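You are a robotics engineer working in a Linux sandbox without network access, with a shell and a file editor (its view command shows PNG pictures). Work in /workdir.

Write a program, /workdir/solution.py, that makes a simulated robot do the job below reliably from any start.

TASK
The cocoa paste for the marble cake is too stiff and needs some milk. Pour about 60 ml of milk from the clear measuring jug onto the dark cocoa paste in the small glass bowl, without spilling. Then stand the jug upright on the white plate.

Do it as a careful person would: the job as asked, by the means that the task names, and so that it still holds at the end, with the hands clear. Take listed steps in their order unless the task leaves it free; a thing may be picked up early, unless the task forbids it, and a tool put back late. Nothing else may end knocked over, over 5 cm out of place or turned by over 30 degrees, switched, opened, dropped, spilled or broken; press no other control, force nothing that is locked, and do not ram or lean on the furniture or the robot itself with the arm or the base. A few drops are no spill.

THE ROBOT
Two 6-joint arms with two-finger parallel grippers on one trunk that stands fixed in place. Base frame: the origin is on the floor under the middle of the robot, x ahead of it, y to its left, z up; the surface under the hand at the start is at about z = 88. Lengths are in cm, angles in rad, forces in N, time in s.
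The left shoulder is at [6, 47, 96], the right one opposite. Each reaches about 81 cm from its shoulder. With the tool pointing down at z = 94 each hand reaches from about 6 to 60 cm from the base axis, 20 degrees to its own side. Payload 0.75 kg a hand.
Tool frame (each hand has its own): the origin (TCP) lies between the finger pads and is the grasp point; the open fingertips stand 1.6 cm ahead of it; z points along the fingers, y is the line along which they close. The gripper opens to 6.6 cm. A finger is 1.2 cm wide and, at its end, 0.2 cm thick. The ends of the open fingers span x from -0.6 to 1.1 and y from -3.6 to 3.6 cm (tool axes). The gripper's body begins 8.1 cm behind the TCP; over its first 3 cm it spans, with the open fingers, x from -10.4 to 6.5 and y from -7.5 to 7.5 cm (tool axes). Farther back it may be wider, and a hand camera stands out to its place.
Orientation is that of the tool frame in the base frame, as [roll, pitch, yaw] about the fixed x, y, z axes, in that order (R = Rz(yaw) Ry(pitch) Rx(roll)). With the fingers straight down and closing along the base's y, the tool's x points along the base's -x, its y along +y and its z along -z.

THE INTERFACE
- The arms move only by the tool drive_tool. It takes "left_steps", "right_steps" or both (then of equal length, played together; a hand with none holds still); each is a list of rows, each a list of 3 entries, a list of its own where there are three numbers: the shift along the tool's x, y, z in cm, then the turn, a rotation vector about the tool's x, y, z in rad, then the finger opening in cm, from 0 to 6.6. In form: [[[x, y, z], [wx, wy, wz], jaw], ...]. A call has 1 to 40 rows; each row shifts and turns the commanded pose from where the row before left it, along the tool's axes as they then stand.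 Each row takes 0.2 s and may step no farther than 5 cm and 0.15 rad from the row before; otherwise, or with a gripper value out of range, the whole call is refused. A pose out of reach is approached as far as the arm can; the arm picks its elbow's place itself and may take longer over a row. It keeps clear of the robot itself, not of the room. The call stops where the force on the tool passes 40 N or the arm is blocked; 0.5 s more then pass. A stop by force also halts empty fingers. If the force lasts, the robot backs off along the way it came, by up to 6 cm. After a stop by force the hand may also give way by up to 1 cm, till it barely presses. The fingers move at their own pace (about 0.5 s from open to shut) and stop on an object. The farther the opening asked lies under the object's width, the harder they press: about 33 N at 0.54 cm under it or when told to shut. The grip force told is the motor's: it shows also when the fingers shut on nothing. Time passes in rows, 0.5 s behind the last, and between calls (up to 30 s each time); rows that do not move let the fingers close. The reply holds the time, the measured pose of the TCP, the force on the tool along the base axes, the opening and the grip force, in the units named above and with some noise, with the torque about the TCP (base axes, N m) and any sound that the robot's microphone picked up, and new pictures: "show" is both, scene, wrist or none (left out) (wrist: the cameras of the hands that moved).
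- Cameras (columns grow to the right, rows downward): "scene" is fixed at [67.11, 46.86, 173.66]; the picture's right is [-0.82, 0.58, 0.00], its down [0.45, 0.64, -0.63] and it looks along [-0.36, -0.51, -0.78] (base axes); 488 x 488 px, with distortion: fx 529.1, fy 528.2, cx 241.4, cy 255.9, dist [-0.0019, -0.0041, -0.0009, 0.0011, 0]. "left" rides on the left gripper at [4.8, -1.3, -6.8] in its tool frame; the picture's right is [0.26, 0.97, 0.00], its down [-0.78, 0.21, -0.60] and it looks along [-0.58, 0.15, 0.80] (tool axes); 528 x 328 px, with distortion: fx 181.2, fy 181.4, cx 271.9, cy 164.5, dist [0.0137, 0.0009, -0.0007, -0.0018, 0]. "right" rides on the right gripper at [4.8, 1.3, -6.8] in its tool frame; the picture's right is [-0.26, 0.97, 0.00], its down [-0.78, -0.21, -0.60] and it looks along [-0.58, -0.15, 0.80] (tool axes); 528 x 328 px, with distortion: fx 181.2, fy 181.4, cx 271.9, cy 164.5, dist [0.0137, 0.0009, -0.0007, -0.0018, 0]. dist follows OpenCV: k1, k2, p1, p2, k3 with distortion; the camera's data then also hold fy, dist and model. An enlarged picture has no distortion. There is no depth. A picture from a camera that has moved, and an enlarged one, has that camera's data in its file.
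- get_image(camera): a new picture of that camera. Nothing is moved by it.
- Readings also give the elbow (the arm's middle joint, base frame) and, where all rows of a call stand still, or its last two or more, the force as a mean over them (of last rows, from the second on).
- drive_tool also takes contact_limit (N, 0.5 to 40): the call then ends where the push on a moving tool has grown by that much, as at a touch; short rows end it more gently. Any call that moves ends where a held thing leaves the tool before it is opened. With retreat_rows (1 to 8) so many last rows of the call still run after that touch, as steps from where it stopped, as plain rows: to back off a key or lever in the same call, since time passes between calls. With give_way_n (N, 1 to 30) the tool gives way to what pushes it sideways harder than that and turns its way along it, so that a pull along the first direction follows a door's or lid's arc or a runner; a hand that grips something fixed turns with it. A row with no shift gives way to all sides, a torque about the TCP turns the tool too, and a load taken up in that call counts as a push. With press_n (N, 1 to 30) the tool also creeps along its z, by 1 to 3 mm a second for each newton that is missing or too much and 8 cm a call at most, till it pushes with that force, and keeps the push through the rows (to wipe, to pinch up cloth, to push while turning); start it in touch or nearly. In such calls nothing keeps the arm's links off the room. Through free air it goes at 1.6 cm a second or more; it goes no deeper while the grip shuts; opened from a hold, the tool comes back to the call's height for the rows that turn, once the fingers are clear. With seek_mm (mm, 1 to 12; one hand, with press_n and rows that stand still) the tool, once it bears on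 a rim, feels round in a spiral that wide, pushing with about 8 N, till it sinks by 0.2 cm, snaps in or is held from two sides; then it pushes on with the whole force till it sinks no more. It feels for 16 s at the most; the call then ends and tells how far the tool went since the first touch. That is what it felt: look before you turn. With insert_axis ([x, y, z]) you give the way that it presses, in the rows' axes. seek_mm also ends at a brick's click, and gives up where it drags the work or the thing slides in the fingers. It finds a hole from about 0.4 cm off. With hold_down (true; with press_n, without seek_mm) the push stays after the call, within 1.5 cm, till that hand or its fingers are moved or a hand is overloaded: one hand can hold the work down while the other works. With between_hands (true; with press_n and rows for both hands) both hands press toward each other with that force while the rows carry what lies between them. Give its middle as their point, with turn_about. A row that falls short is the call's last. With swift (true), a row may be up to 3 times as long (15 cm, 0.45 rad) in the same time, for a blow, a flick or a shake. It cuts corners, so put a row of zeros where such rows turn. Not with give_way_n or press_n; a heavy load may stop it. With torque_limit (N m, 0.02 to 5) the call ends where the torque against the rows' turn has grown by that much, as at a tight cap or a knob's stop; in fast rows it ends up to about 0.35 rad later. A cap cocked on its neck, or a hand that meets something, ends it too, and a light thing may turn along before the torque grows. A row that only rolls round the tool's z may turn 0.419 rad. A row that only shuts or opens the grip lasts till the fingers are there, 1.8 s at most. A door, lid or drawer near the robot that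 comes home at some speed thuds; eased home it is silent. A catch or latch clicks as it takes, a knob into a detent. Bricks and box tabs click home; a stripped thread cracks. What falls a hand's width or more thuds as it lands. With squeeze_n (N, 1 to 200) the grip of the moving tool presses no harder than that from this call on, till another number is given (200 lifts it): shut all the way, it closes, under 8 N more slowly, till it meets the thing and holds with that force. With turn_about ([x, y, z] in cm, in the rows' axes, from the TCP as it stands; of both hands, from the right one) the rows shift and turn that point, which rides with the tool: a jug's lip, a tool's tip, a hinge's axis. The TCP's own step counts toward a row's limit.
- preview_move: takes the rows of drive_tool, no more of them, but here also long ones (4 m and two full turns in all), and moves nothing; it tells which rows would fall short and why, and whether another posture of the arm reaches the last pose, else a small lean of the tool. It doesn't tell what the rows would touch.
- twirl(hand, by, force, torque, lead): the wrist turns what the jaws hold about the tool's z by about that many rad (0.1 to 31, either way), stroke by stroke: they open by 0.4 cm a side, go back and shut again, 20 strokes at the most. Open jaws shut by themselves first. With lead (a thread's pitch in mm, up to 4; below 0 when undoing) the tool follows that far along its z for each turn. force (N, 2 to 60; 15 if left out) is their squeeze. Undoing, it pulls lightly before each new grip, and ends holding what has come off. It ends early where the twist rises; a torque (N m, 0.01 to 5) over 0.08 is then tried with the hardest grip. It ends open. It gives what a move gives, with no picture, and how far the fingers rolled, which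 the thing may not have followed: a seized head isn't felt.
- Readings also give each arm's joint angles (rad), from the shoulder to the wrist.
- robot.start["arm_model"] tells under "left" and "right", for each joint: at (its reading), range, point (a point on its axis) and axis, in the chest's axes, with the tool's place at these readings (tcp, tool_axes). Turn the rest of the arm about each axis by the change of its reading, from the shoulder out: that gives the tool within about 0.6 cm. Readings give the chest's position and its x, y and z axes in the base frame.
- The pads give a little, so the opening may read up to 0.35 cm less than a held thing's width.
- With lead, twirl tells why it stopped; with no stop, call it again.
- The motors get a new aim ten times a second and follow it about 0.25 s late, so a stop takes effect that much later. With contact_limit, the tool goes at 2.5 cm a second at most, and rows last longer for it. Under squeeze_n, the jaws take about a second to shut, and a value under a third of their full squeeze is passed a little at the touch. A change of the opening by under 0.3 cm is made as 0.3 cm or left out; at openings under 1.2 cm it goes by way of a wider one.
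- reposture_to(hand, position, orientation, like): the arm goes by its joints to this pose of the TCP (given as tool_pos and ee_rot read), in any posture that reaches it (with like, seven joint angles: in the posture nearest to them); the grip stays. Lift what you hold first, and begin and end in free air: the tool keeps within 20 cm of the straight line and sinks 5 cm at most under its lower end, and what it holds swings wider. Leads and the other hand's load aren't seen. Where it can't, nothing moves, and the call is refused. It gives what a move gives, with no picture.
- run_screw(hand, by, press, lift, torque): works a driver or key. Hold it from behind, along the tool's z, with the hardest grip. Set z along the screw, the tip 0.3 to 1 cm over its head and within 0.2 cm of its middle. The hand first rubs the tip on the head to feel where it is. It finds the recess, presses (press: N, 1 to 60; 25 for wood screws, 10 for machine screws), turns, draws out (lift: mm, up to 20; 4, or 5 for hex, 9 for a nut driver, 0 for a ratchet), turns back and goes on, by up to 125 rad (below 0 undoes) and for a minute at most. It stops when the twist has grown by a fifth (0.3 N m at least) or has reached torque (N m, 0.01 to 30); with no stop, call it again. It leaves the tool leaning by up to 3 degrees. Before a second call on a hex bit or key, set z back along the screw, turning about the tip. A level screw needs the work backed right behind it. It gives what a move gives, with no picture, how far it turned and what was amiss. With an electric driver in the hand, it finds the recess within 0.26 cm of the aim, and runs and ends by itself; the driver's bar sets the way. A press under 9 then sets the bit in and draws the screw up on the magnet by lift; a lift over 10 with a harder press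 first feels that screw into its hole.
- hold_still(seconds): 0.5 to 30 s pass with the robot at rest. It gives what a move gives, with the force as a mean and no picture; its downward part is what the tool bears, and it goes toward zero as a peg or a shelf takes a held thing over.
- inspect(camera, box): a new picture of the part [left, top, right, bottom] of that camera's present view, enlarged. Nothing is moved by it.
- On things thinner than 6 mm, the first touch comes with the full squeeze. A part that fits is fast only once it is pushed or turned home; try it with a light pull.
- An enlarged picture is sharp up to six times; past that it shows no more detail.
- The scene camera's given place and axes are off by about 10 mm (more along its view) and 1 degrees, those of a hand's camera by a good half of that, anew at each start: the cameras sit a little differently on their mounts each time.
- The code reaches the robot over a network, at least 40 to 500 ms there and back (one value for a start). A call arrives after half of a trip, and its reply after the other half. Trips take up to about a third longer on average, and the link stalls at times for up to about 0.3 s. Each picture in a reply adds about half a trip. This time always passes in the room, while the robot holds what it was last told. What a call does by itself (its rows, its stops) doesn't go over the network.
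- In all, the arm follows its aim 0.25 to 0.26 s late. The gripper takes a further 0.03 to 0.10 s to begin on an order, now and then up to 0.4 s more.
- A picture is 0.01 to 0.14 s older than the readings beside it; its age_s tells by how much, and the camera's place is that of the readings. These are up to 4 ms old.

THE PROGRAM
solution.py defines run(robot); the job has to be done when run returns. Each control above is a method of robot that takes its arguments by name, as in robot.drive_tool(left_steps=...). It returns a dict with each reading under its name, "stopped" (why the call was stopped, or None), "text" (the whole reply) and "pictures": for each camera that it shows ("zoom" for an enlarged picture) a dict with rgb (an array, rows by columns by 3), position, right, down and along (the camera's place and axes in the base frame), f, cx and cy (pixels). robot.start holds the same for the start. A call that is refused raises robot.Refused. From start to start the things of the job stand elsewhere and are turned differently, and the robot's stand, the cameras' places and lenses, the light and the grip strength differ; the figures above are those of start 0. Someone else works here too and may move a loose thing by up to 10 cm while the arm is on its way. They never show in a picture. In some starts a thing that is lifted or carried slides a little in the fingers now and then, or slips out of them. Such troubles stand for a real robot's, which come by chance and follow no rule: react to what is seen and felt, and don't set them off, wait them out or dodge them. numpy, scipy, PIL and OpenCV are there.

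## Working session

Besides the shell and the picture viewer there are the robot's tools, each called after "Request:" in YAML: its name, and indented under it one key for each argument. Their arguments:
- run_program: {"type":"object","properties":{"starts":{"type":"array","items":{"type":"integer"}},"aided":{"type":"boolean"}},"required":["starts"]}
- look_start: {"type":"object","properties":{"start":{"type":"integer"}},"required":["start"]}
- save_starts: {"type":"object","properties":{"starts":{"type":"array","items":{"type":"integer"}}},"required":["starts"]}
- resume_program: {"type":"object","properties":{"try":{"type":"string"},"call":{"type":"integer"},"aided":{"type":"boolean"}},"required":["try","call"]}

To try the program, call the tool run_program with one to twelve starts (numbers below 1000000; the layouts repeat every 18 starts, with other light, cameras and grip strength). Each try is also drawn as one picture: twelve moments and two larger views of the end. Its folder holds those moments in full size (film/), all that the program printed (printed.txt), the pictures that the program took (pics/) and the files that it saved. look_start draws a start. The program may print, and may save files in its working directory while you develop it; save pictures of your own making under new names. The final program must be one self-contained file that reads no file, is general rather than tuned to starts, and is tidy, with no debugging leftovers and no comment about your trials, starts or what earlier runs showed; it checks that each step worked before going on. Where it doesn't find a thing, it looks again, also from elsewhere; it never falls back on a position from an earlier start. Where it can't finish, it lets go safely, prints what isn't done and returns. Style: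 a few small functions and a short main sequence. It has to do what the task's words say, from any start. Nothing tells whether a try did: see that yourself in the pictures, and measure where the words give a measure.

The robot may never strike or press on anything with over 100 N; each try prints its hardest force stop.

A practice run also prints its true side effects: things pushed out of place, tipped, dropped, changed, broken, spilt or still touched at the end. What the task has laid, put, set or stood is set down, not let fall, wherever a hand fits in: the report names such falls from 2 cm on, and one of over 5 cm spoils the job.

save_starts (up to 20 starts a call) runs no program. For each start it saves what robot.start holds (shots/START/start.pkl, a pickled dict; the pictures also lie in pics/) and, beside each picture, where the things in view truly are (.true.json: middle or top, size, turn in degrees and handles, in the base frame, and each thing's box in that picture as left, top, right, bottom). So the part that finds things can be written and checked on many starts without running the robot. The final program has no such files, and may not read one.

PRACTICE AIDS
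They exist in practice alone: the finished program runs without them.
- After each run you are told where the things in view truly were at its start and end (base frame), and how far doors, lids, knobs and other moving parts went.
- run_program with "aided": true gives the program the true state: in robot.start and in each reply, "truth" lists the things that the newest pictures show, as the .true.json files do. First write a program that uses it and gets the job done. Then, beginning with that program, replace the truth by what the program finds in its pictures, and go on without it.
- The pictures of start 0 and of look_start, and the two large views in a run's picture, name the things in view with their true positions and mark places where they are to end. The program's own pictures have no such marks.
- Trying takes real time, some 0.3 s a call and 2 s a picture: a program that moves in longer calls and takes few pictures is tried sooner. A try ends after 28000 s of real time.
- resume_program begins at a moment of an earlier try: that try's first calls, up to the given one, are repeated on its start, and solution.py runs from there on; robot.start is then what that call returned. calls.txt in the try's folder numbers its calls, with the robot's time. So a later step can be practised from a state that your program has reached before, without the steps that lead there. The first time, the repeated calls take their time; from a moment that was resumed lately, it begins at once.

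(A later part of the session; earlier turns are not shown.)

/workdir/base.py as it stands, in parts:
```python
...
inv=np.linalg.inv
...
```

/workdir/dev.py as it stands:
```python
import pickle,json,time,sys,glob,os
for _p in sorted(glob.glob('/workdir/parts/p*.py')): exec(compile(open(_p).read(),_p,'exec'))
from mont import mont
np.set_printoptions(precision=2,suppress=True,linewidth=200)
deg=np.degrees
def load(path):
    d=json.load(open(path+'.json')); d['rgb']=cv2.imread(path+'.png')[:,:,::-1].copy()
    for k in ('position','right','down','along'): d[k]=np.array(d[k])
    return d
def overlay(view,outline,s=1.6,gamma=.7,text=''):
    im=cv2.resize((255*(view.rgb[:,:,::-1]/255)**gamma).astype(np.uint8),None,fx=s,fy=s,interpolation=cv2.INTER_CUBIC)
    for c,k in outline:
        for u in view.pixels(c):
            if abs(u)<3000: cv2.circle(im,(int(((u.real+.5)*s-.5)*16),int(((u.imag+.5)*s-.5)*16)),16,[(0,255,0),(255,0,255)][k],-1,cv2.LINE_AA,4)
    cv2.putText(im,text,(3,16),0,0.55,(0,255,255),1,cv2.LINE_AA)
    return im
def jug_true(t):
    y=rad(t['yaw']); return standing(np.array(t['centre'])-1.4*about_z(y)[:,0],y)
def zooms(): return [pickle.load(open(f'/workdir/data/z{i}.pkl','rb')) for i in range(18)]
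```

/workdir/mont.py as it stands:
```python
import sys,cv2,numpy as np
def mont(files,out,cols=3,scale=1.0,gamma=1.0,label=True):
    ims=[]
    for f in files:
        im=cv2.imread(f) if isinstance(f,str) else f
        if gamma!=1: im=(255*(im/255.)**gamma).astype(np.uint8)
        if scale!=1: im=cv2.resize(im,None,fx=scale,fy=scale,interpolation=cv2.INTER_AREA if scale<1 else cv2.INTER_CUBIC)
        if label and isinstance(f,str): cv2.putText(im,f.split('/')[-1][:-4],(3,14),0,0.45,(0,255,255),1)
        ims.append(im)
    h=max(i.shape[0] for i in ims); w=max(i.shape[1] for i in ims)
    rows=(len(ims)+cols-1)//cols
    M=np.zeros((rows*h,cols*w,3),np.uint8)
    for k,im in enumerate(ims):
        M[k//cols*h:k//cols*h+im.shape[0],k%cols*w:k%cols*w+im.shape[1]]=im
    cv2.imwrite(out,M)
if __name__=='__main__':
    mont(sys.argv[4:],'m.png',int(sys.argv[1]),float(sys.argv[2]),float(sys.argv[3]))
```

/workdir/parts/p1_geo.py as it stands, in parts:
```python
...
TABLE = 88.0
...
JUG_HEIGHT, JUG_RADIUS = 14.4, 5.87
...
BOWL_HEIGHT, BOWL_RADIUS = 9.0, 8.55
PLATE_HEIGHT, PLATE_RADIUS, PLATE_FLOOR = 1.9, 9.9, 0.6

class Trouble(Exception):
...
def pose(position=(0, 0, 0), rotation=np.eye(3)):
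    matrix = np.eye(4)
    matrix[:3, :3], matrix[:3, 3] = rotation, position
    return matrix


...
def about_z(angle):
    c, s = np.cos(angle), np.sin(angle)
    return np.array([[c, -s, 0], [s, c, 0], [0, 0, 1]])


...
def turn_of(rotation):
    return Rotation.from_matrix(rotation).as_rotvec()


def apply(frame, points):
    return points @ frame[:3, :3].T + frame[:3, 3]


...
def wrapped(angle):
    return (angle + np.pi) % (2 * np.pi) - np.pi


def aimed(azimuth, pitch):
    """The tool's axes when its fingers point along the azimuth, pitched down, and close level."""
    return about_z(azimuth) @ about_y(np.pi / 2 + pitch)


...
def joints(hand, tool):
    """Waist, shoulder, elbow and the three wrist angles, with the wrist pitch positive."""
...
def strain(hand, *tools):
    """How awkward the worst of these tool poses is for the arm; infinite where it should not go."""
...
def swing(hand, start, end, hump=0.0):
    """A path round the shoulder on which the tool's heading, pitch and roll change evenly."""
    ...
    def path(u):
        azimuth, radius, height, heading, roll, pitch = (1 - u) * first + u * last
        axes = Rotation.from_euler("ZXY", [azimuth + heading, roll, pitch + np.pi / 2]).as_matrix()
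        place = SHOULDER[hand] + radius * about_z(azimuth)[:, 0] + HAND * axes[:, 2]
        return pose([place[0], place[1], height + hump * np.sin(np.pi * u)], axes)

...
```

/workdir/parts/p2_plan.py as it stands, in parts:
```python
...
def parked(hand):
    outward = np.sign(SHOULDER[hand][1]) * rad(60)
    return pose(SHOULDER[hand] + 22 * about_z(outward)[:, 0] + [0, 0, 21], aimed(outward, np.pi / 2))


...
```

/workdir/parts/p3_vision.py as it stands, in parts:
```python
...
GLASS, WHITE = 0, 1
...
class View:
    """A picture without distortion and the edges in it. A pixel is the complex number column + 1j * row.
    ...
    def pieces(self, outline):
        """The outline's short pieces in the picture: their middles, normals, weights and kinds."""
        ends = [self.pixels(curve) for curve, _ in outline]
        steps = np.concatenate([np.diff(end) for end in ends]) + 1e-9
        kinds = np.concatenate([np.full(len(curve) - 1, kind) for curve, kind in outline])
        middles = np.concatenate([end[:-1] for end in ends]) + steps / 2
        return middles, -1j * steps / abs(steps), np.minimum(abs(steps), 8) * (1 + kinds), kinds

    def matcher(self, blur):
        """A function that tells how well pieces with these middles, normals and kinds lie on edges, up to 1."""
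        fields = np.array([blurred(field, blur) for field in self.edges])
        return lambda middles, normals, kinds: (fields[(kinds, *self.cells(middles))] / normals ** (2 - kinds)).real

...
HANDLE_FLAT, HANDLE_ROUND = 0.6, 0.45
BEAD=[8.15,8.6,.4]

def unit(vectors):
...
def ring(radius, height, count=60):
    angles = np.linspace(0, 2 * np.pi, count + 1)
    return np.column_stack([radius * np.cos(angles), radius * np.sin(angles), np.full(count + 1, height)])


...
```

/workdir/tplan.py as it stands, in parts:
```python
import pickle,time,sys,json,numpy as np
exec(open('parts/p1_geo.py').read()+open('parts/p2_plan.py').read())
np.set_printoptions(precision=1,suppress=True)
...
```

View /workdir/m.png

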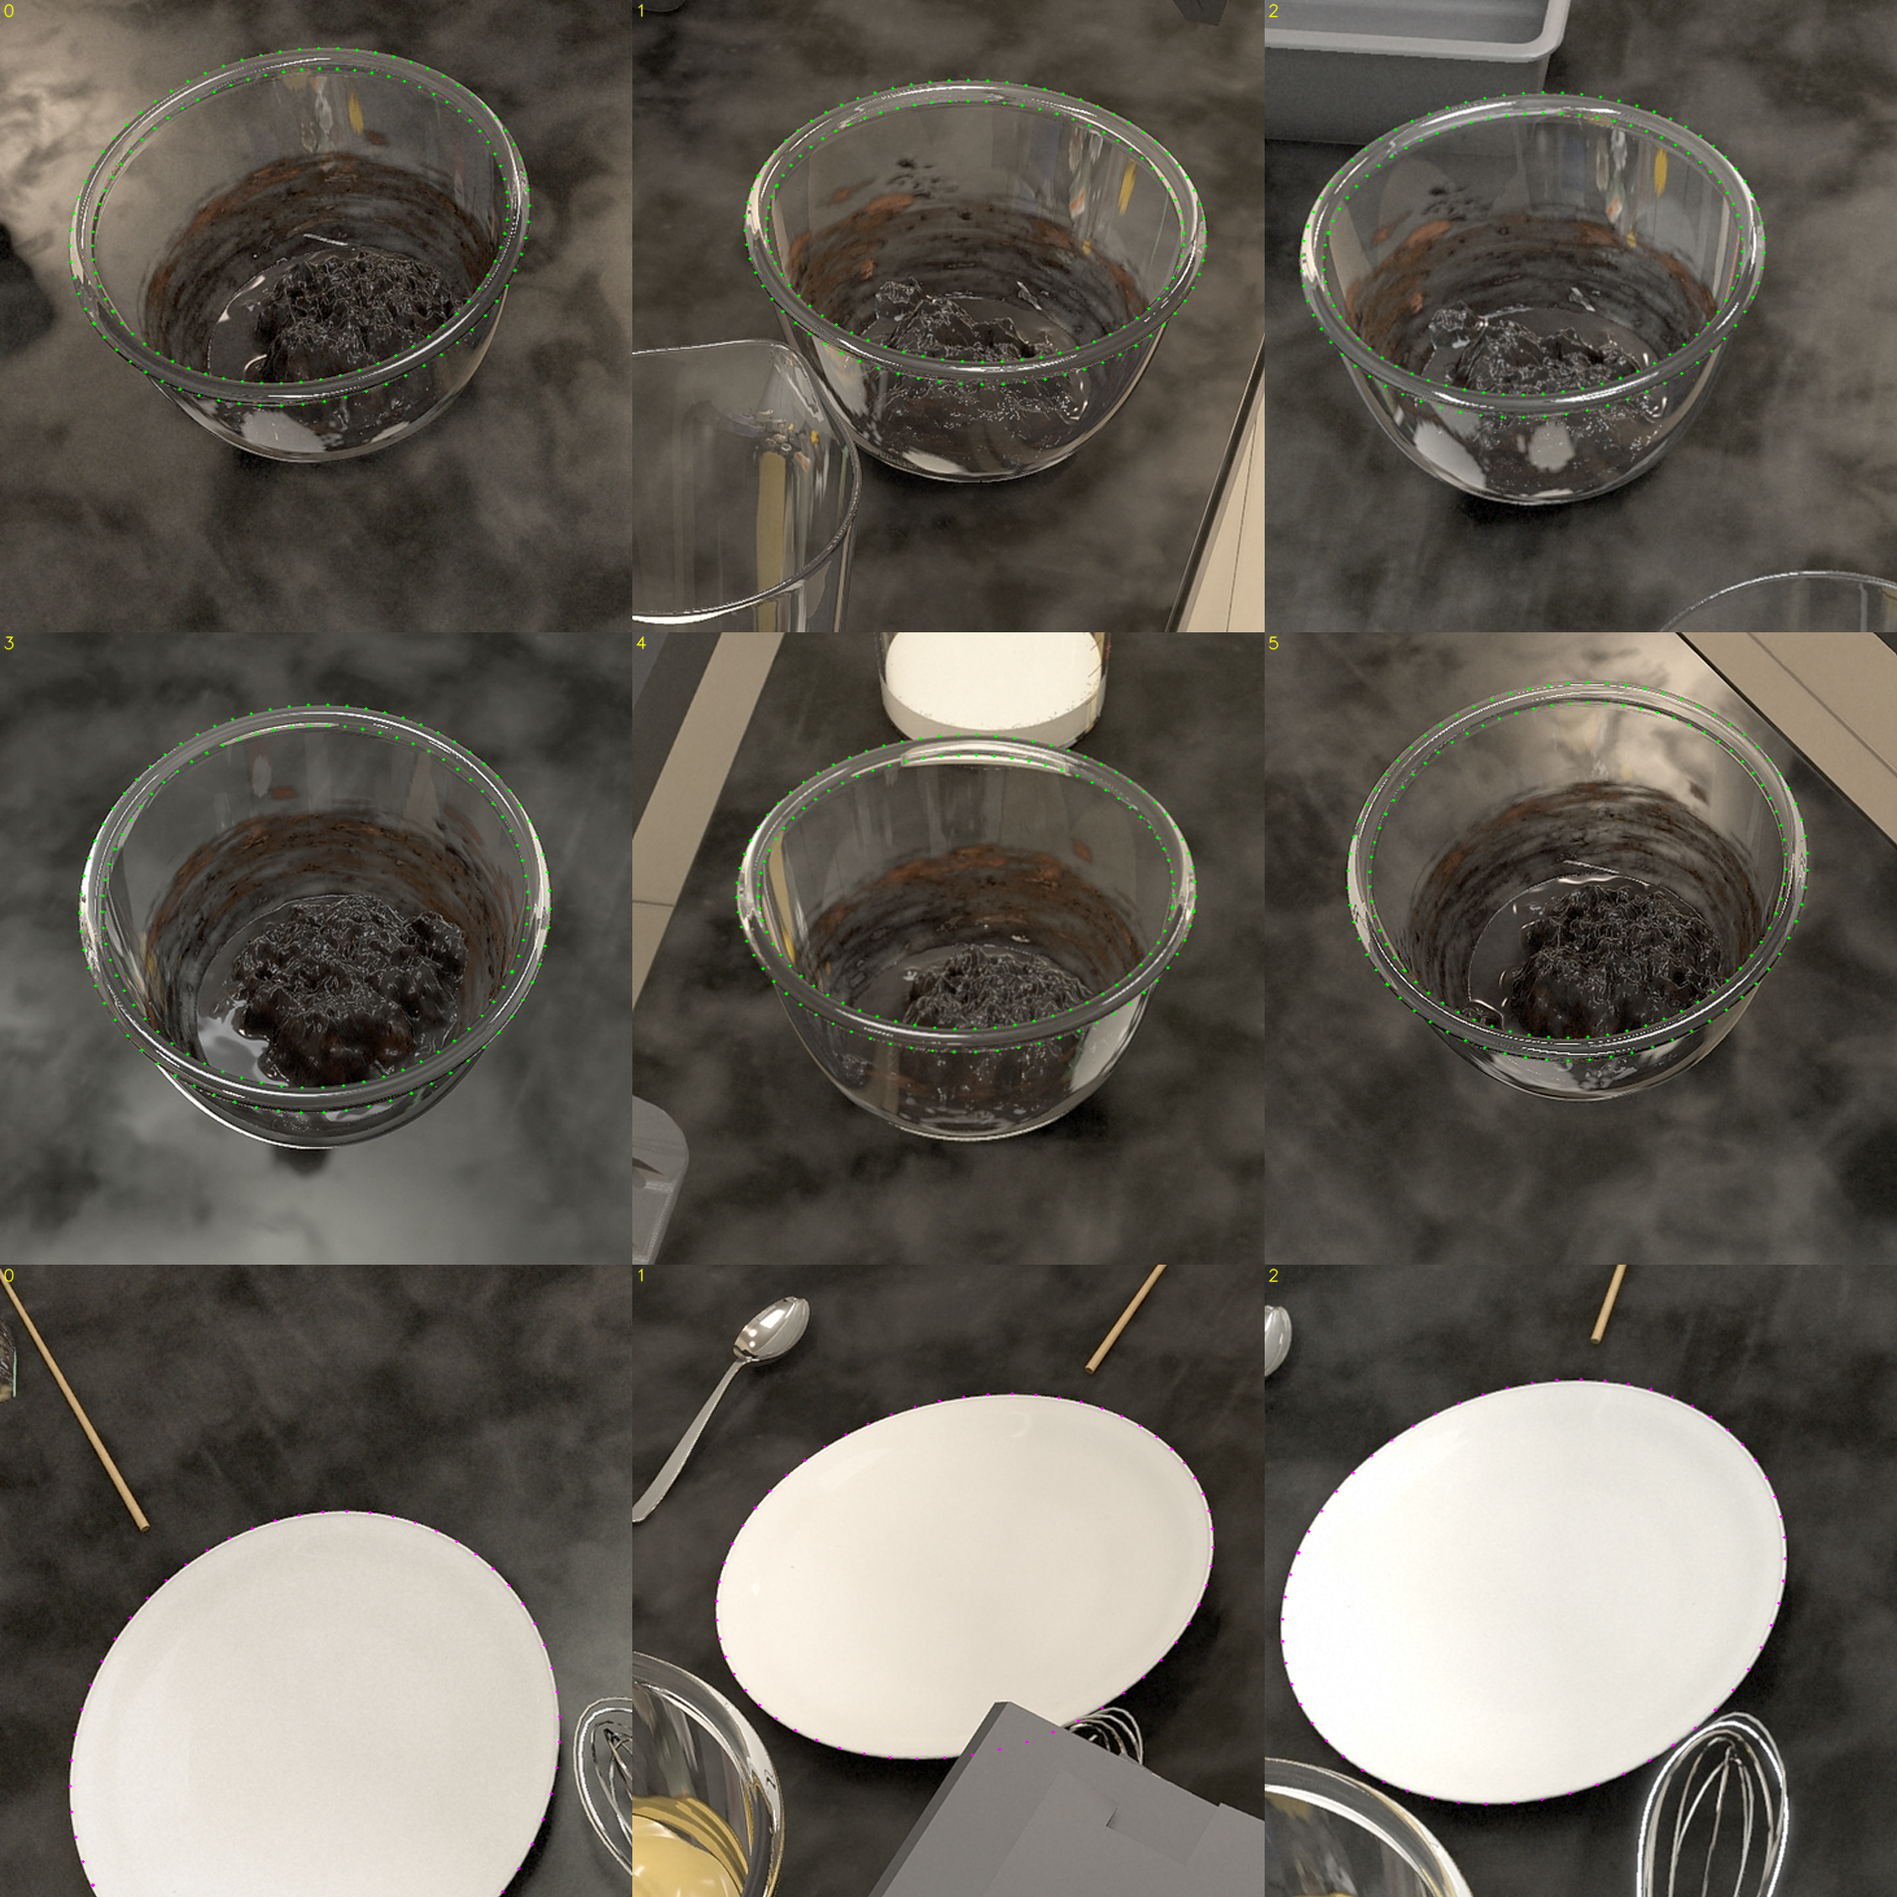

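```bash
cd /workdir && python3 - <<'EOF'
s=open('parts/p3_vision.py').read()
s=s.replace("BEAD=[8.15,8.6,.4]\n","BEAD_RADIUS, BEAD_HEIGHT, BEAD_ROUND = 8.05, 8.6, 0.4\n").replace("BEAD[0]","BEAD_RADIUS").replace("BEAD[1]","BEAD_HEIGHT").replace("BEAD[2]","BEAD_ROUND")
s=s.replace('''np.concatenate([np.diff(end) for end in ends]) + 1e-9''','''np.hstack([np.diff(end) for end in ends]) + 1e-9''')
s=s.replace('''np.concatenate([np.full(len(curve) - 1, kind) for curve, kind in outline])''','''np.hstack([np.full(curve.shape[-2] - 1, kind) for curve, kind in outline])''')
s=s.replace('''np.concatenate([end[:-1] for end in ends]) + steps / 2''','''np.hstack([end[..., :-1] for end in ends]) + steps / 2''')
s+='''

def search(view, rings, taken):
    """The place on the table, away from the taken ones, where these (radius, height, kind) rings match best."""
    places = np.array([*product(np.arange(22, 82, 0.5), np.arange(-45, 40, 0.5), [TABLE])])
    for place, distance in taken:
        places = places[norm(places - place, axis=1) > distance]
    middles, normals, _, kinds = view.pieces([(places[:, None] + ring(r, z, 30), kind) for r, z, kind in rings])
    scores=view.matcher(2)(middles, normals, kinds).mean(axis=1)
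    k=np.argmax(scores); far=norm(places-places[k],axis=1)>5
    return places[k],scores[k],scores[far].max(),places[far][np.argmax(scores[far])]
'''
open('parts/p3_vision.py','w').write(s)
s=open('parts/p1_geo.py').read()
s=s.replace("PLATE_FLOOR = 1.9, 9.9, 0.6","PLATE_FLOOR = 1.9, 9.98, 0.6")
open('parts/p1_geo.py','w').write(s)
EOF
cat > t8.py <<'EOF'
from dev import *
for i in range(58):
    s=pickle.load(open(f'shots/{i}/start.pkl','rb')); T={t['name']:t for t in json.load(open(f'shots/{i}/pics/000_scene.true.json'))['things']}
    v=View(s['pictures']['scene']); t0=time.time(); line=f'{i:2d} '
    P=search(v,[(PLATE_RADIUS,PLATE_HEIGHT,WHITE)],[])
    J=search(v,[(4.9,1.6,WHITE),(4.9,1.6,WHITE),(JUG_RADIUS,JUG_HEIGHT,GLASS)],[(P[0],13)])
    B=search(v,[(BEAD_RADIUS,BEAD_HEIGHT,GLASS)],[(P[0],14),(J[0],11)])
    for r,tr in ((P,T['side plate']['centre']),(J,jug_true(T['measuring jug'])[:3,3]),(B,T['small glass bowl']['centre'])):
        e=norm(r[0][:2]-tr[:2]); line+='| %4.1f%s %.2f %.2f %s'%(e,'!!' if e>5 else '  ',r[1],r[2],r[3][:2])
    print(line,'%.2f'%(time.time()-t0))
EOF
python3 t8.py
```

```text
 0 |  1.8   0.37 0.10 [32.5 22. ]|  1.9   0.45 0.12 [48.5 -7.5]|  2.1   0.57 0.22 [35. -4.] 0.60
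 1 |  0.7   0.52 0.11 [68.5  6.5]|  0.9   0.45 0.14 [ 78.5 -29. ]|  1.3   0.56 0.35 [65.  31.5] 0.48
 2 |  1.6   0.53 0.13 [34. -6.]|  1.7   0.50 0.14 [ 77. -24.]|  1.6   0.61 0.27 [ 71.  -44.5] 0.33
 3 |  0.0   0.55 0.12 [66.  26.5]|  0.2   0.43 0.19 [69.5 23.5]|  0.2   0.68 0.50 [68.5 18.5] 0.39
 4 |  0.7   0.55 0.12 [67.  31.5]|  0.7   0.41 0.19 [70.5 37.5]|  0.7   0.58 0.42 [67.  21.5] 0.40
 5 |  1.4   0.36 0.08 [32.5 11.5]|  1.1   0.40 0.18 [46.5 -5. ]|  1.6   0.64 0.25 [ 60.  -37.5] 0.43
 6 |  1.1   0.51 0.10 [36.5 15. ]|  1.7   0.45 0.13 [ 73.5 -23.5]|  1.3   0.63 0.32 [ 62.5 -42. ] 0.51
 7 |  1.1   0.51 0.08 [31.   9.5]|  0.5   0.42 0.13 [ 81.5 -28.5]|  1.3   0.50 0.28 [66.  32.5] 0.46
 8 |  1.8   0.32 0.10 [37.  19.5]|  1.5   0.39 0.13 [47.  1.]|  2.2   0.60 0.33 [ 24.5 -31.5] 0.47
 9 |  1.0   0.56 0.13 [65.5 39.5]|  1.2   0.49 0.20 [70. 37.]|  0.4   0.63 0.47 [69.5 30.5] 0.42
10 |  2.5   0.47 0.14 [ 25.  -30.5]|  2.4   0.38 0.13 [ 67.5 -19. ]|  2.2   0.54 0.32 [ 59.  -40.5] 0.41
11 |  1.1   0.57 0.14 [70.5 39.5]|  1.0   0.50 0.15 [ 64. -41.]|  1.3   0.62 0.39 [70.5 30.5] 0.51
12 |  4.0   0.52 0.10 [44.5  1. ]|  4.4   0.44 0.23 [75.5 39.5]|  3.6   0.58 0.52 [74.  34.5] 0.46
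13 |  0.5   0.53 0.13 [71.5 36. ]|  1.3   0.42 0.16 [ 80.  -19.5]|  0.8   0.48 0.30 [ 71.5 -32. ] 0.49
14 |  3.0   0.46 0.12 [48.5 24. ]|  3.6   0.44 0.16 [ 61. -19.]|  2.0   0.64 0.35 [74.  34.5] 0.48
15 |  1.1   0.39 0.08 [32.  10.5]|  1.2   0.39 0.13 [ 48.  -32.5]|  0.8   0.58 0.27 [ 61. -43.] 0.45
16 |  2.9   0.38 0.09 [67.  16.5]|  3.4   0.38 0.12 [39.5 -6.5]|  3.0   0.61 0.28 [37.   2.5] 0.59
17 |  1.6   0.37 0.12 [ 38. -31.]|  0.7   0.38 0.13 [ 51.5 -26.5]|  1.8   0.66 0.34 [ 64.  -43.5] 0.46
18 |  1.6   0.54 0.11 [35.  16.5]|  2.2   0.44 0.19 [ 50. -19.]|  1.3   0.70 0.48 [68.5 32.5] 0.47
19 |  1.8   0.37 0.09 [35.5  0.5]|  2.1   0.36 0.12 [ 50.5 -34. ]|  2.8   0.59 0.30 [ 22.  -37.5] 0.46
20 |  1.8   0.50 0.10 [31.5 -5. ]|  1.7   0.47 0.13 [ 77.5 -32. ]|  2.3   0.62 0.26 [ 69. -44.] 0.60
21 |  2.9   0.54 0.15 [71.5  6.5]|  2.5   0.47 0.15 [79.   6.5]|  2.6   0.60 0.29 [ 73.5 -44.5] 0.53
22 |  1.6   0.56 0.14 [67.  33.5]|  1.4   0.41 0.23 [71. 37.]|  1.3   0.67 0.46 [64.5 26.5] 0.51
23 |  2.5   0.51 0.11 [35.5  4.5]|  2.9   0.46 0.18 [ 48.5 -15. ]|  2.2   0.68 0.44 [73.5 27.5] 0.52
24 |  1.1   0.33 0.11 [34.  5.]|  1.0   0.48 0.17 [ 42.  -12.5]|  1.3   0.66 0.27 [ 23.  -36.5] 0.63
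25 |  0.7   0.38 0.09 [27.5 16. ]|  1.3   0.41 0.15 [ 46. -11.]|  1.1   0.58 0.24 [49. 17.] 0.63
26 |  2.5   0.50 0.10 [32.5 18.5]|  3.1   0.37 0.15 [68.5 32.5]|  3.4   0.60 0.41 [68.  34.5] 0.54
27 |  2.1   0.53 0.13 [64.5 39. ]|  1.9   0.43 0.20 [68.5 36.5]|  1.4   0.65 0.47 [67.  31.5] 0.61
28 |  1.1   0.47 0.15 [ 29.  -30.5]|  0.9   0.39 0.14 [ 73.5 -25. ]|  1.2   0.56 0.33 [ 62.5 -43.5] 0.71
29 |  2.8   0.48 0.10 [38.  20.5]|  2.8   0.46 0.16 [47.5 -6.5]|  2.2   0.73 0.29 [ 22. -42.] 0.62
30 |  1.1   0.48 0.08 [43.5  7.5]|  1.2   0.43 0.16 [ 45.5 -15.5]|  1.0   0.64 0.35 [73.5 39.5] 0.61
31 |  0.5   0.53 0.11 [30.5 17.5]|  0.8   0.45 0.16 [ 68.  -33.5]|  0.4   0.66 0.26 [ 70.5 -36. ] 0.52
32 |  3.0   0.50 0.09 [46. 21.]|  3.0   0.40 0.17 [ 59.5 -19.5]|  2.4   0.67 0.34 [72. 32.] 0.57
33 |  0.7   0.41 0.12 [ 35.5 -27.5]|  1.6   0.42 0.12 [ 61.5 -31. ]|  1.6   0.60 0.28 [ 62.5 -41. ] 0.49
34 |  1.0   0.53 0.10 [32.5 13. ]|  0.7   0.42 0.14 [ 63.5 -35. ]|  0.7   0.58 0.35 [71.  35.5] 0.52
35 |  1.5   0.33 0.09 [35.  15.5]|  1.3   0.45 0.15 [ 42. -13.]|  2.3   0.58 0.23 [ 61.5 -38. ] 0.45
36 |  1.0   0.47 0.15 [ 46. -25.]|  1.2   0.41 0.17 [48.5 -7.5]|  0.9   0.62 0.32 [ 62.  -33.5] 0.51
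37 |  1.1   0.33 0.10 [35.  3.]|  1.0   0.44 0.15 [ 41.5 -13. ]|  1.5   0.66 0.24 [ 37.  -14.5] 0.45
38 |  0.7   0.51 0.11 [70.  28.5]|  0.6   0.45 0.16 [ 56.5 -33. ]|  0.3   0.71 0.56 [70. 20.] 0.41
39 |  0.5   0.50 0.15 [66.5 29. ]|  0.6   0.35 0.17 [ 54. -30.]|  0.3   0.66 0.62 [69.  22.5] 0.52
40 |  0.5   0.45 0.11 [72.5 10.5]|  0.2   0.47 0.18 [42. -1.]|  0.3   0.66 0.24 [ 63.  -29.5] 0.61
41 |  2.1   0.57 0.14 [71.5 38.5]|  1.6   0.48 0.25 [77.5 39.5]|  1.8   0.69 0.47 [69. 32.] 0.49
42 |  0.0   0.43 0.11 [68.5  8.5]|  1.0   0.41 0.12 [ 40.  -12.5]|  1.4   0.62 0.30 [ 39.  -13.5] 0.49
43 |  0.5   0.58 0.14 [ 46.  -24.5]|  0.5   0.44 0.13 [ 77.5 -27.5]|  0.7   0.53 0.33 [ 78.5 -37. ] 0.43
44 |  3.9   0.53 0.14 [69.  33.5]|  4.7   0.48 0.22 [73.  30.5]|  4.2   0.58 0.48 [71.5 25.5] 0.43
45 |  3.2   0.51 0.15 [41.5 -7.5]|  3.7   0.40 0.14 [ 39.5 -20.5]|  2.1   0.64 0.45 [62.5 34. ] 0.55
46 |  2.1   0.44 0.14 [ 26. -32.]|  2.2   0.34 0.12 [ 35. -18.]|  4.0   0.56 0.31 [ 59. -45.] 0.43
47 |  1.1   0.54 0.09 [41. 20.]|  1.6   0.49 0.14 [ 47.5 -11. ]|  1.3   0.70 0.36 [70.5 30. ] 0.45
48 |  1.8   0.53 0.11 [44.5  7. ]|  1.8   0.42 0.11 [ 47.5 -18.5]|  1.2   0.58 0.46 [74. 38.] 0.43
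49 |  1.6   0.42 0.11 [30. 19.]|  1.7   0.39 0.15 [49. -7.]|  0.7   0.61 0.27 [67.5 39.5] 0.42
50 |  0.7   0.43 0.12 [ 50. -22.]|  1.5   0.45 0.13 [70.5 34. ]|  1.4   0.64 0.27 [70.5 34.5] 0.61
51 |  1.6   0.55 0.12 [71.5 25.5]|  1.0   0.49 0.14 [ 76.  -26.5]|  1.5   0.58 0.38 [65.5 32. ] 0.42
52 |  1.6   0.56 0.10 [ 28.  -19.5]|  2.0   0.42 0.16 [69. 34.]|  2.3   0.62 0.42 [69.5 37.5] 0.43
53 |  0.5   0.44 0.18 [ 34.5 -31.5]|  0.8   0.42 0.15 [40.   5.5]|  0.5   0.66 0.35 [ 61.5 -43. ] 0.46
54 |  0.5   0.49 0.09 [44. 26.]|  1.1   0.41 0.14 [ 53. -17.]|  0.8   0.65 0.40 [71. 35.] 0.56
55 |  1.1   0.52 0.10 [67. 10.]|  0.7   0.44 0.14 [ 81.5 -29.5]|  1.1   0.43 0.28 [ 60.5 -41.5] 0.44
56 |  0.7   0.46 0.10 [79. 30.]|  1.4   0.44 0.18 [70. 21.]|  1.3   0.69 0.65 [69.5 23.5] 0.51
57 |  3.6   0.56 0.14 [68.5 23.5]|  4.1   0.51 0.21 [73. 21.]|  3.2   0.69 0.49 [71.5 16.5] 0.57
```

```bash
cd /workdir && cat > t9.py <<'EOF'
from dev import *
out=[]
def tool_of(s,h): return pose(s[h+'_tool_pos'],Rotation.from_euler('xyz',s[h+'_ee_rot']).as_matrix())
for h in ('left','right'):
    ims=[pickle.load(open(f'shots/{i}/start.pkl','rb')) for i in range(58)]
    print(h,np.array([[s['pictures'][h][k] for k in ('f','cx','cy')]+list(apply(inv(tool_of(s,h)),s['pictures'][h]['position']))+list(s['pictures'][h]['along']@tool_of(s,h)[:3,:3])+list(s['pictures'][h]['dist']) for s in ims[:8]]))
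    for i in (3,9,22):
        s=ims[i]; v=View(s['pictures'][h]); T=tool_of(s,h)
        o=[(apply(T,np.array([[x,sg*3.3,z] for x,z in [(.6,1.6),(-.6,1.6),(0,0)]])),1) for sg in (1,-1)]
        out.append(overlay(v,o,1.25,.5))
mont(out,'m.png',3)
EOF
python3 t9.py
```

```text
left [[181.2  271.9  164.5    4.81  -1.29  -6.86  -0.58   0.16   0.8    0.01   0.    -0.    -0.     0.  ]
 [181.2  271.9  164.5    4.76  -1.3   -6.84  -0.58   0.15   0.8    0.01   0.    -0.    -0.     0.  ]
 [181.2  271.9  164.5    4.72  -1.28  -6.85  -0.58   0.15   0.8    0.01   0.    -0.    -0.     0.  ]
 [181.2  271.9  164.5    4.81  -1.21  -6.86  -0.58   0.15   0.8    0.01   0.    -0.    -0.     0.  ]
 [181.2  271.9  164.5    4.75  -1.23  -6.83  -0.58   0.15   0.8    0.01   0.    -0.    -0.     0.  ]
 [181.2  271.9  164.5    4.77  -1.21  -6.86  -0.58   0.15   0.8    0.01   0.    -0.    -0.     0.  ]
 [181.2  271.9  164.5    4.71  -1.25  -6.85  -0.58   0.15   0.8    0.01   0.    -0.    -0.     0.  ]
 [181.2  271.9  164.5    4.71  -1.25  -6.86  -0.58   0.15   0.8    0.01   0.    -0.    -0.     0.  ]]
right [[181.2  271.9  164.5    4.84   1.3   -6.75  -0.58  -0.15   0.8    0.01   0.    -0.    -0.     0.  ]
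 [181.2  271.9  164.5    4.83   1.22  -6.77  -0.58  -0.15   0.8    0.01   0.    -0.    -0.     0.  ]
 [181.2  271.9  164.5    4.66   1.19  -6.79  -0.58  -0.15   0.8    0.01   0.    -0.    -0.     0.  ]
 [181.2  271.9  164.5    4.8    1.37  -6.74  -0.58  -0.15   0.8    0.01   0.    -0.    -0.     0.  ]
 [181.2  271.9  164.5    4.65   1.26  -6.76  -0.58  -0.15   0.8    0.01   0.    -0.    -0.     0.  ]
 [181.2  271.9  164.5    4.75   1.36  -6.79  -0.58  -0.15   0.8    0.01   0.    -0.    -0.     0.  ]
 [181.2  271.9  164.5    4.66   1.28  -6.77  -0.58  -0.15   0.8    0.01   0.    -0.    -0.     0.  ]
 [181.2  271.9  164.5    4.66   1.3   -6.76  -0.58  -0.15   0.8    0.01   0.    -0.    -0.     0.  ]]
```

View /workdir/m.png

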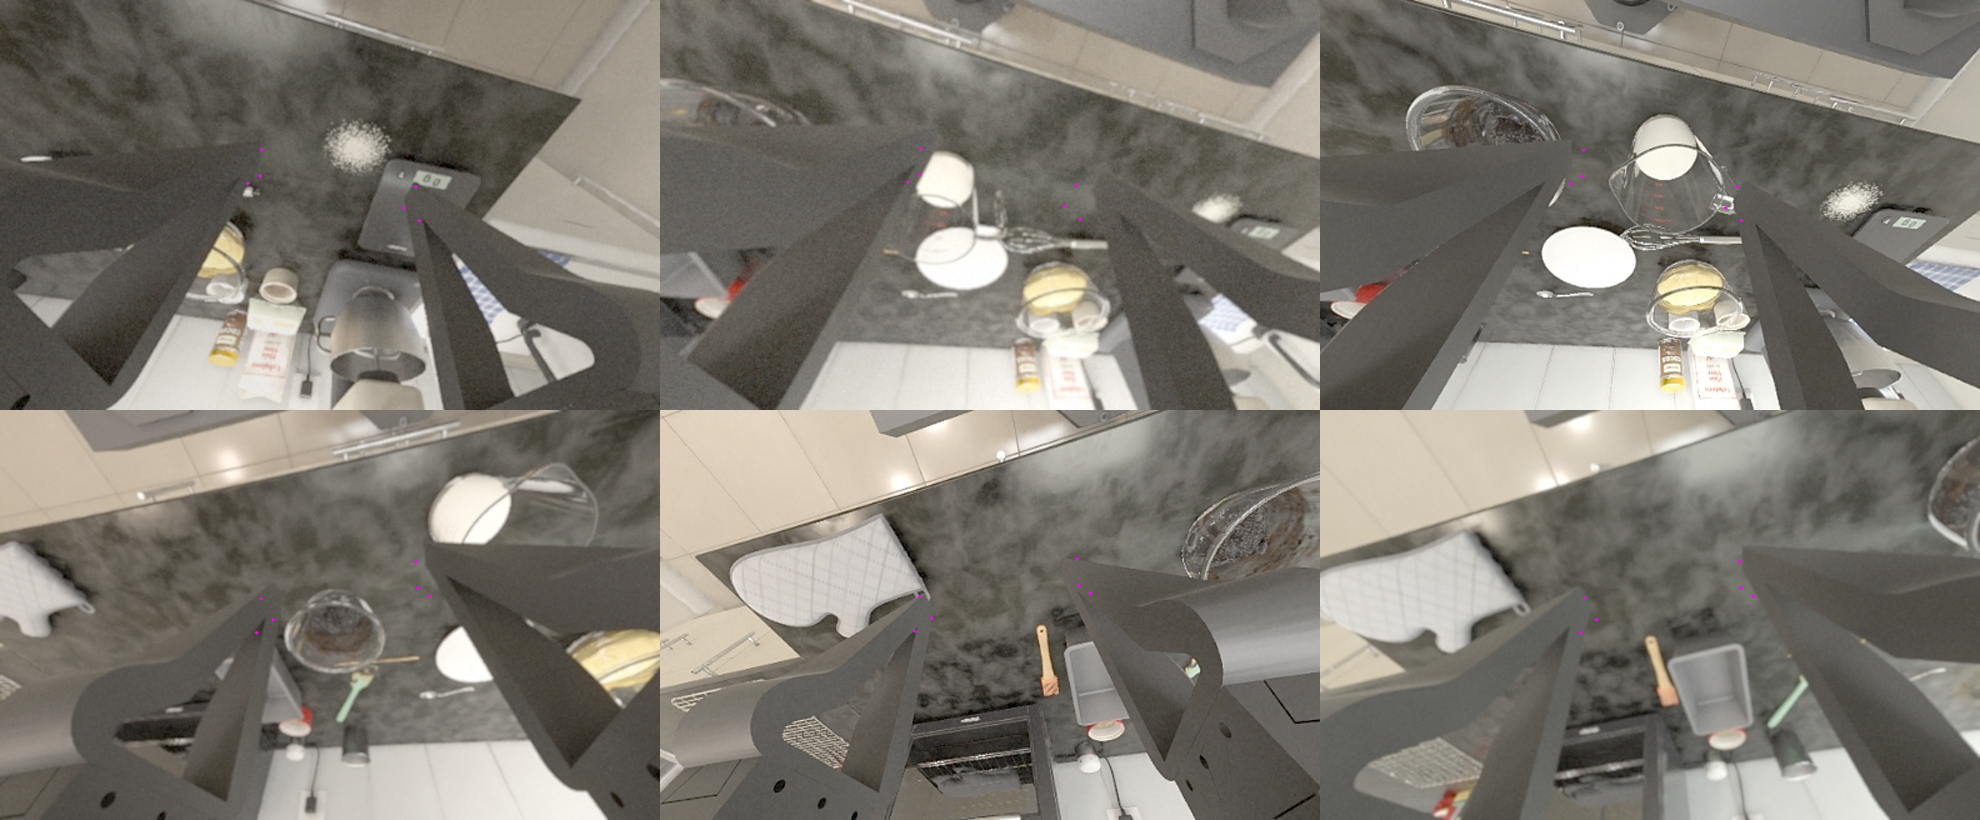

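```bash
cd /workdir && python3 - <<'EOF'
s=open('parts/p2_plan.py').read()
s=s.replace('''    outward = np.sign(SHOULDER[hand][1]) * rad(60)
    return pose(SHOULDER[hand] + 22 * about_z(outward)[:, 0] + [0, 0, 21], aimed(outward, np.pi / 2))''','''    """Out of the way at the arm's own side, with the hand's camera looking at the wall."""
    outward = np.sign(SHOULDER[hand][1]) * rad(60)
    return pose(SHOULDER[hand] + 38 * about_z(outward)[:, 0] + [0, 0, 27], aimed(outward, rad(25)))''')
open('parts/p2_plan.py','w').write(s)
EOF
cat > parts/p4_arm.py <<'EOF'
# ---------------------------------------------------------------- moving an arm

class Arm:
    """One arm. tool is the pose that it reads and aim the one that it was told; the soft joints keep them apart."""

    def __init__(self, robot, hand):
        self.robot, self.hand, self.jaw = robot, hand, OPEN
        self.read(robot.start)
        self.aim = self.tool

    def read(self, reply):
        axes = Rotation.from_euler("xyz", reply[self.hand + "_ee_rot"]).as_matrix()
        self.tool, self.gap = pose(reply[self.hand + "_tool_pos"], axes), reply[self.hand + "_finger_gap"]

    def drive(self, aims):
        """Play one row for each pose. Tells whether all of them ran."""
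        for first in range(0, len(aims), 40):
            part = aims[first:first + 40]
            steps = [inv(a) @ b for a, b in zip([self.aim] + part, part)]
            rows = [[step[:3, 3].tolist(), turn_of(step[:3, :3]).tolist(), self.jaw] for step in steps]
            reply = self.robot.drive_tool(**{self.hand + "_steps": rows})
            self.read(reply)
            self.aim = self.tool if reply["stopped"] else part[-1]
            if reply["stopped"]:
                print("STOP", reply["stopped"])
                return False
        return True

    def follow(self, path, pace):
        """Go along a path, starting and ending gently, by at most pace cm or a like turn in a row."""
        marks = np.linspace(0, 1, 41)
        tools = [path(u) for u in marks]
        efforts = [max(norm((b - a)[:3, 3]), 30 * norm(turn_of(a[:3, :3].T @ b[:3, :3])),
                       20 * abs(wrapped(joints(self.hand, b) - joints(self.hand, a))).max())
                   for a, b in zip(tools, tools[1:])]
        total = np.r_[0, np.cumsum(efforts)] / pace
        shares = np.linspace(0, 1, int(1.5 * total[-1]) + 3)[1:]
        return self.drive([path(u) for u in np.interp(shares ** 2 * (3 - 2 * shares) * total[-1], total, marks)])

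    def set_jaw(self, opening):
        self.jaw = opening
        self.drive([self.aim] * 4)
EOF
cat > e2.py <<'EOF'
import pickle
def run(robot):
    log={}
    for h in SHOULDER:
        a=Arm(robot,h); a.follow(swing(h,a.aim,parked(h)),4)
        print(h,a.tool[:3,3]-a.aim[:3,3],joints(h,a.tool))
        for g in (3.6,1.8):
            a.set_jaw(g); log[h,g]=dict(pic=robot.inspect(camera=h,box=[0,0,528,328])['pictures']['zoom'],tool=a.tool,gap=a.gap)
    log['scene']=robot.inspect(camera='scene',box=[0,0,488,488])['pictures']['zoom']
    pickle.dump(log,open('log.pkl','wb'))
EOF
cat parts/p[1-4]*.py e2.py > solution.py; python3 -c "
from dev import *
for h in SHOULDER: print(parked(h)[:3,3],joints(h,parked(h)),strain(h,parked(h)))"
```

```text
[ 25.    79.91 123.  ] [ 1.05 -0.51  1.87  0.    0.65 -0.  ] 0.0
[ 25.   -79.91 123.  ] [-1.05 -0.51  1.87 -0.    0.65  0.  ] 0.0
```

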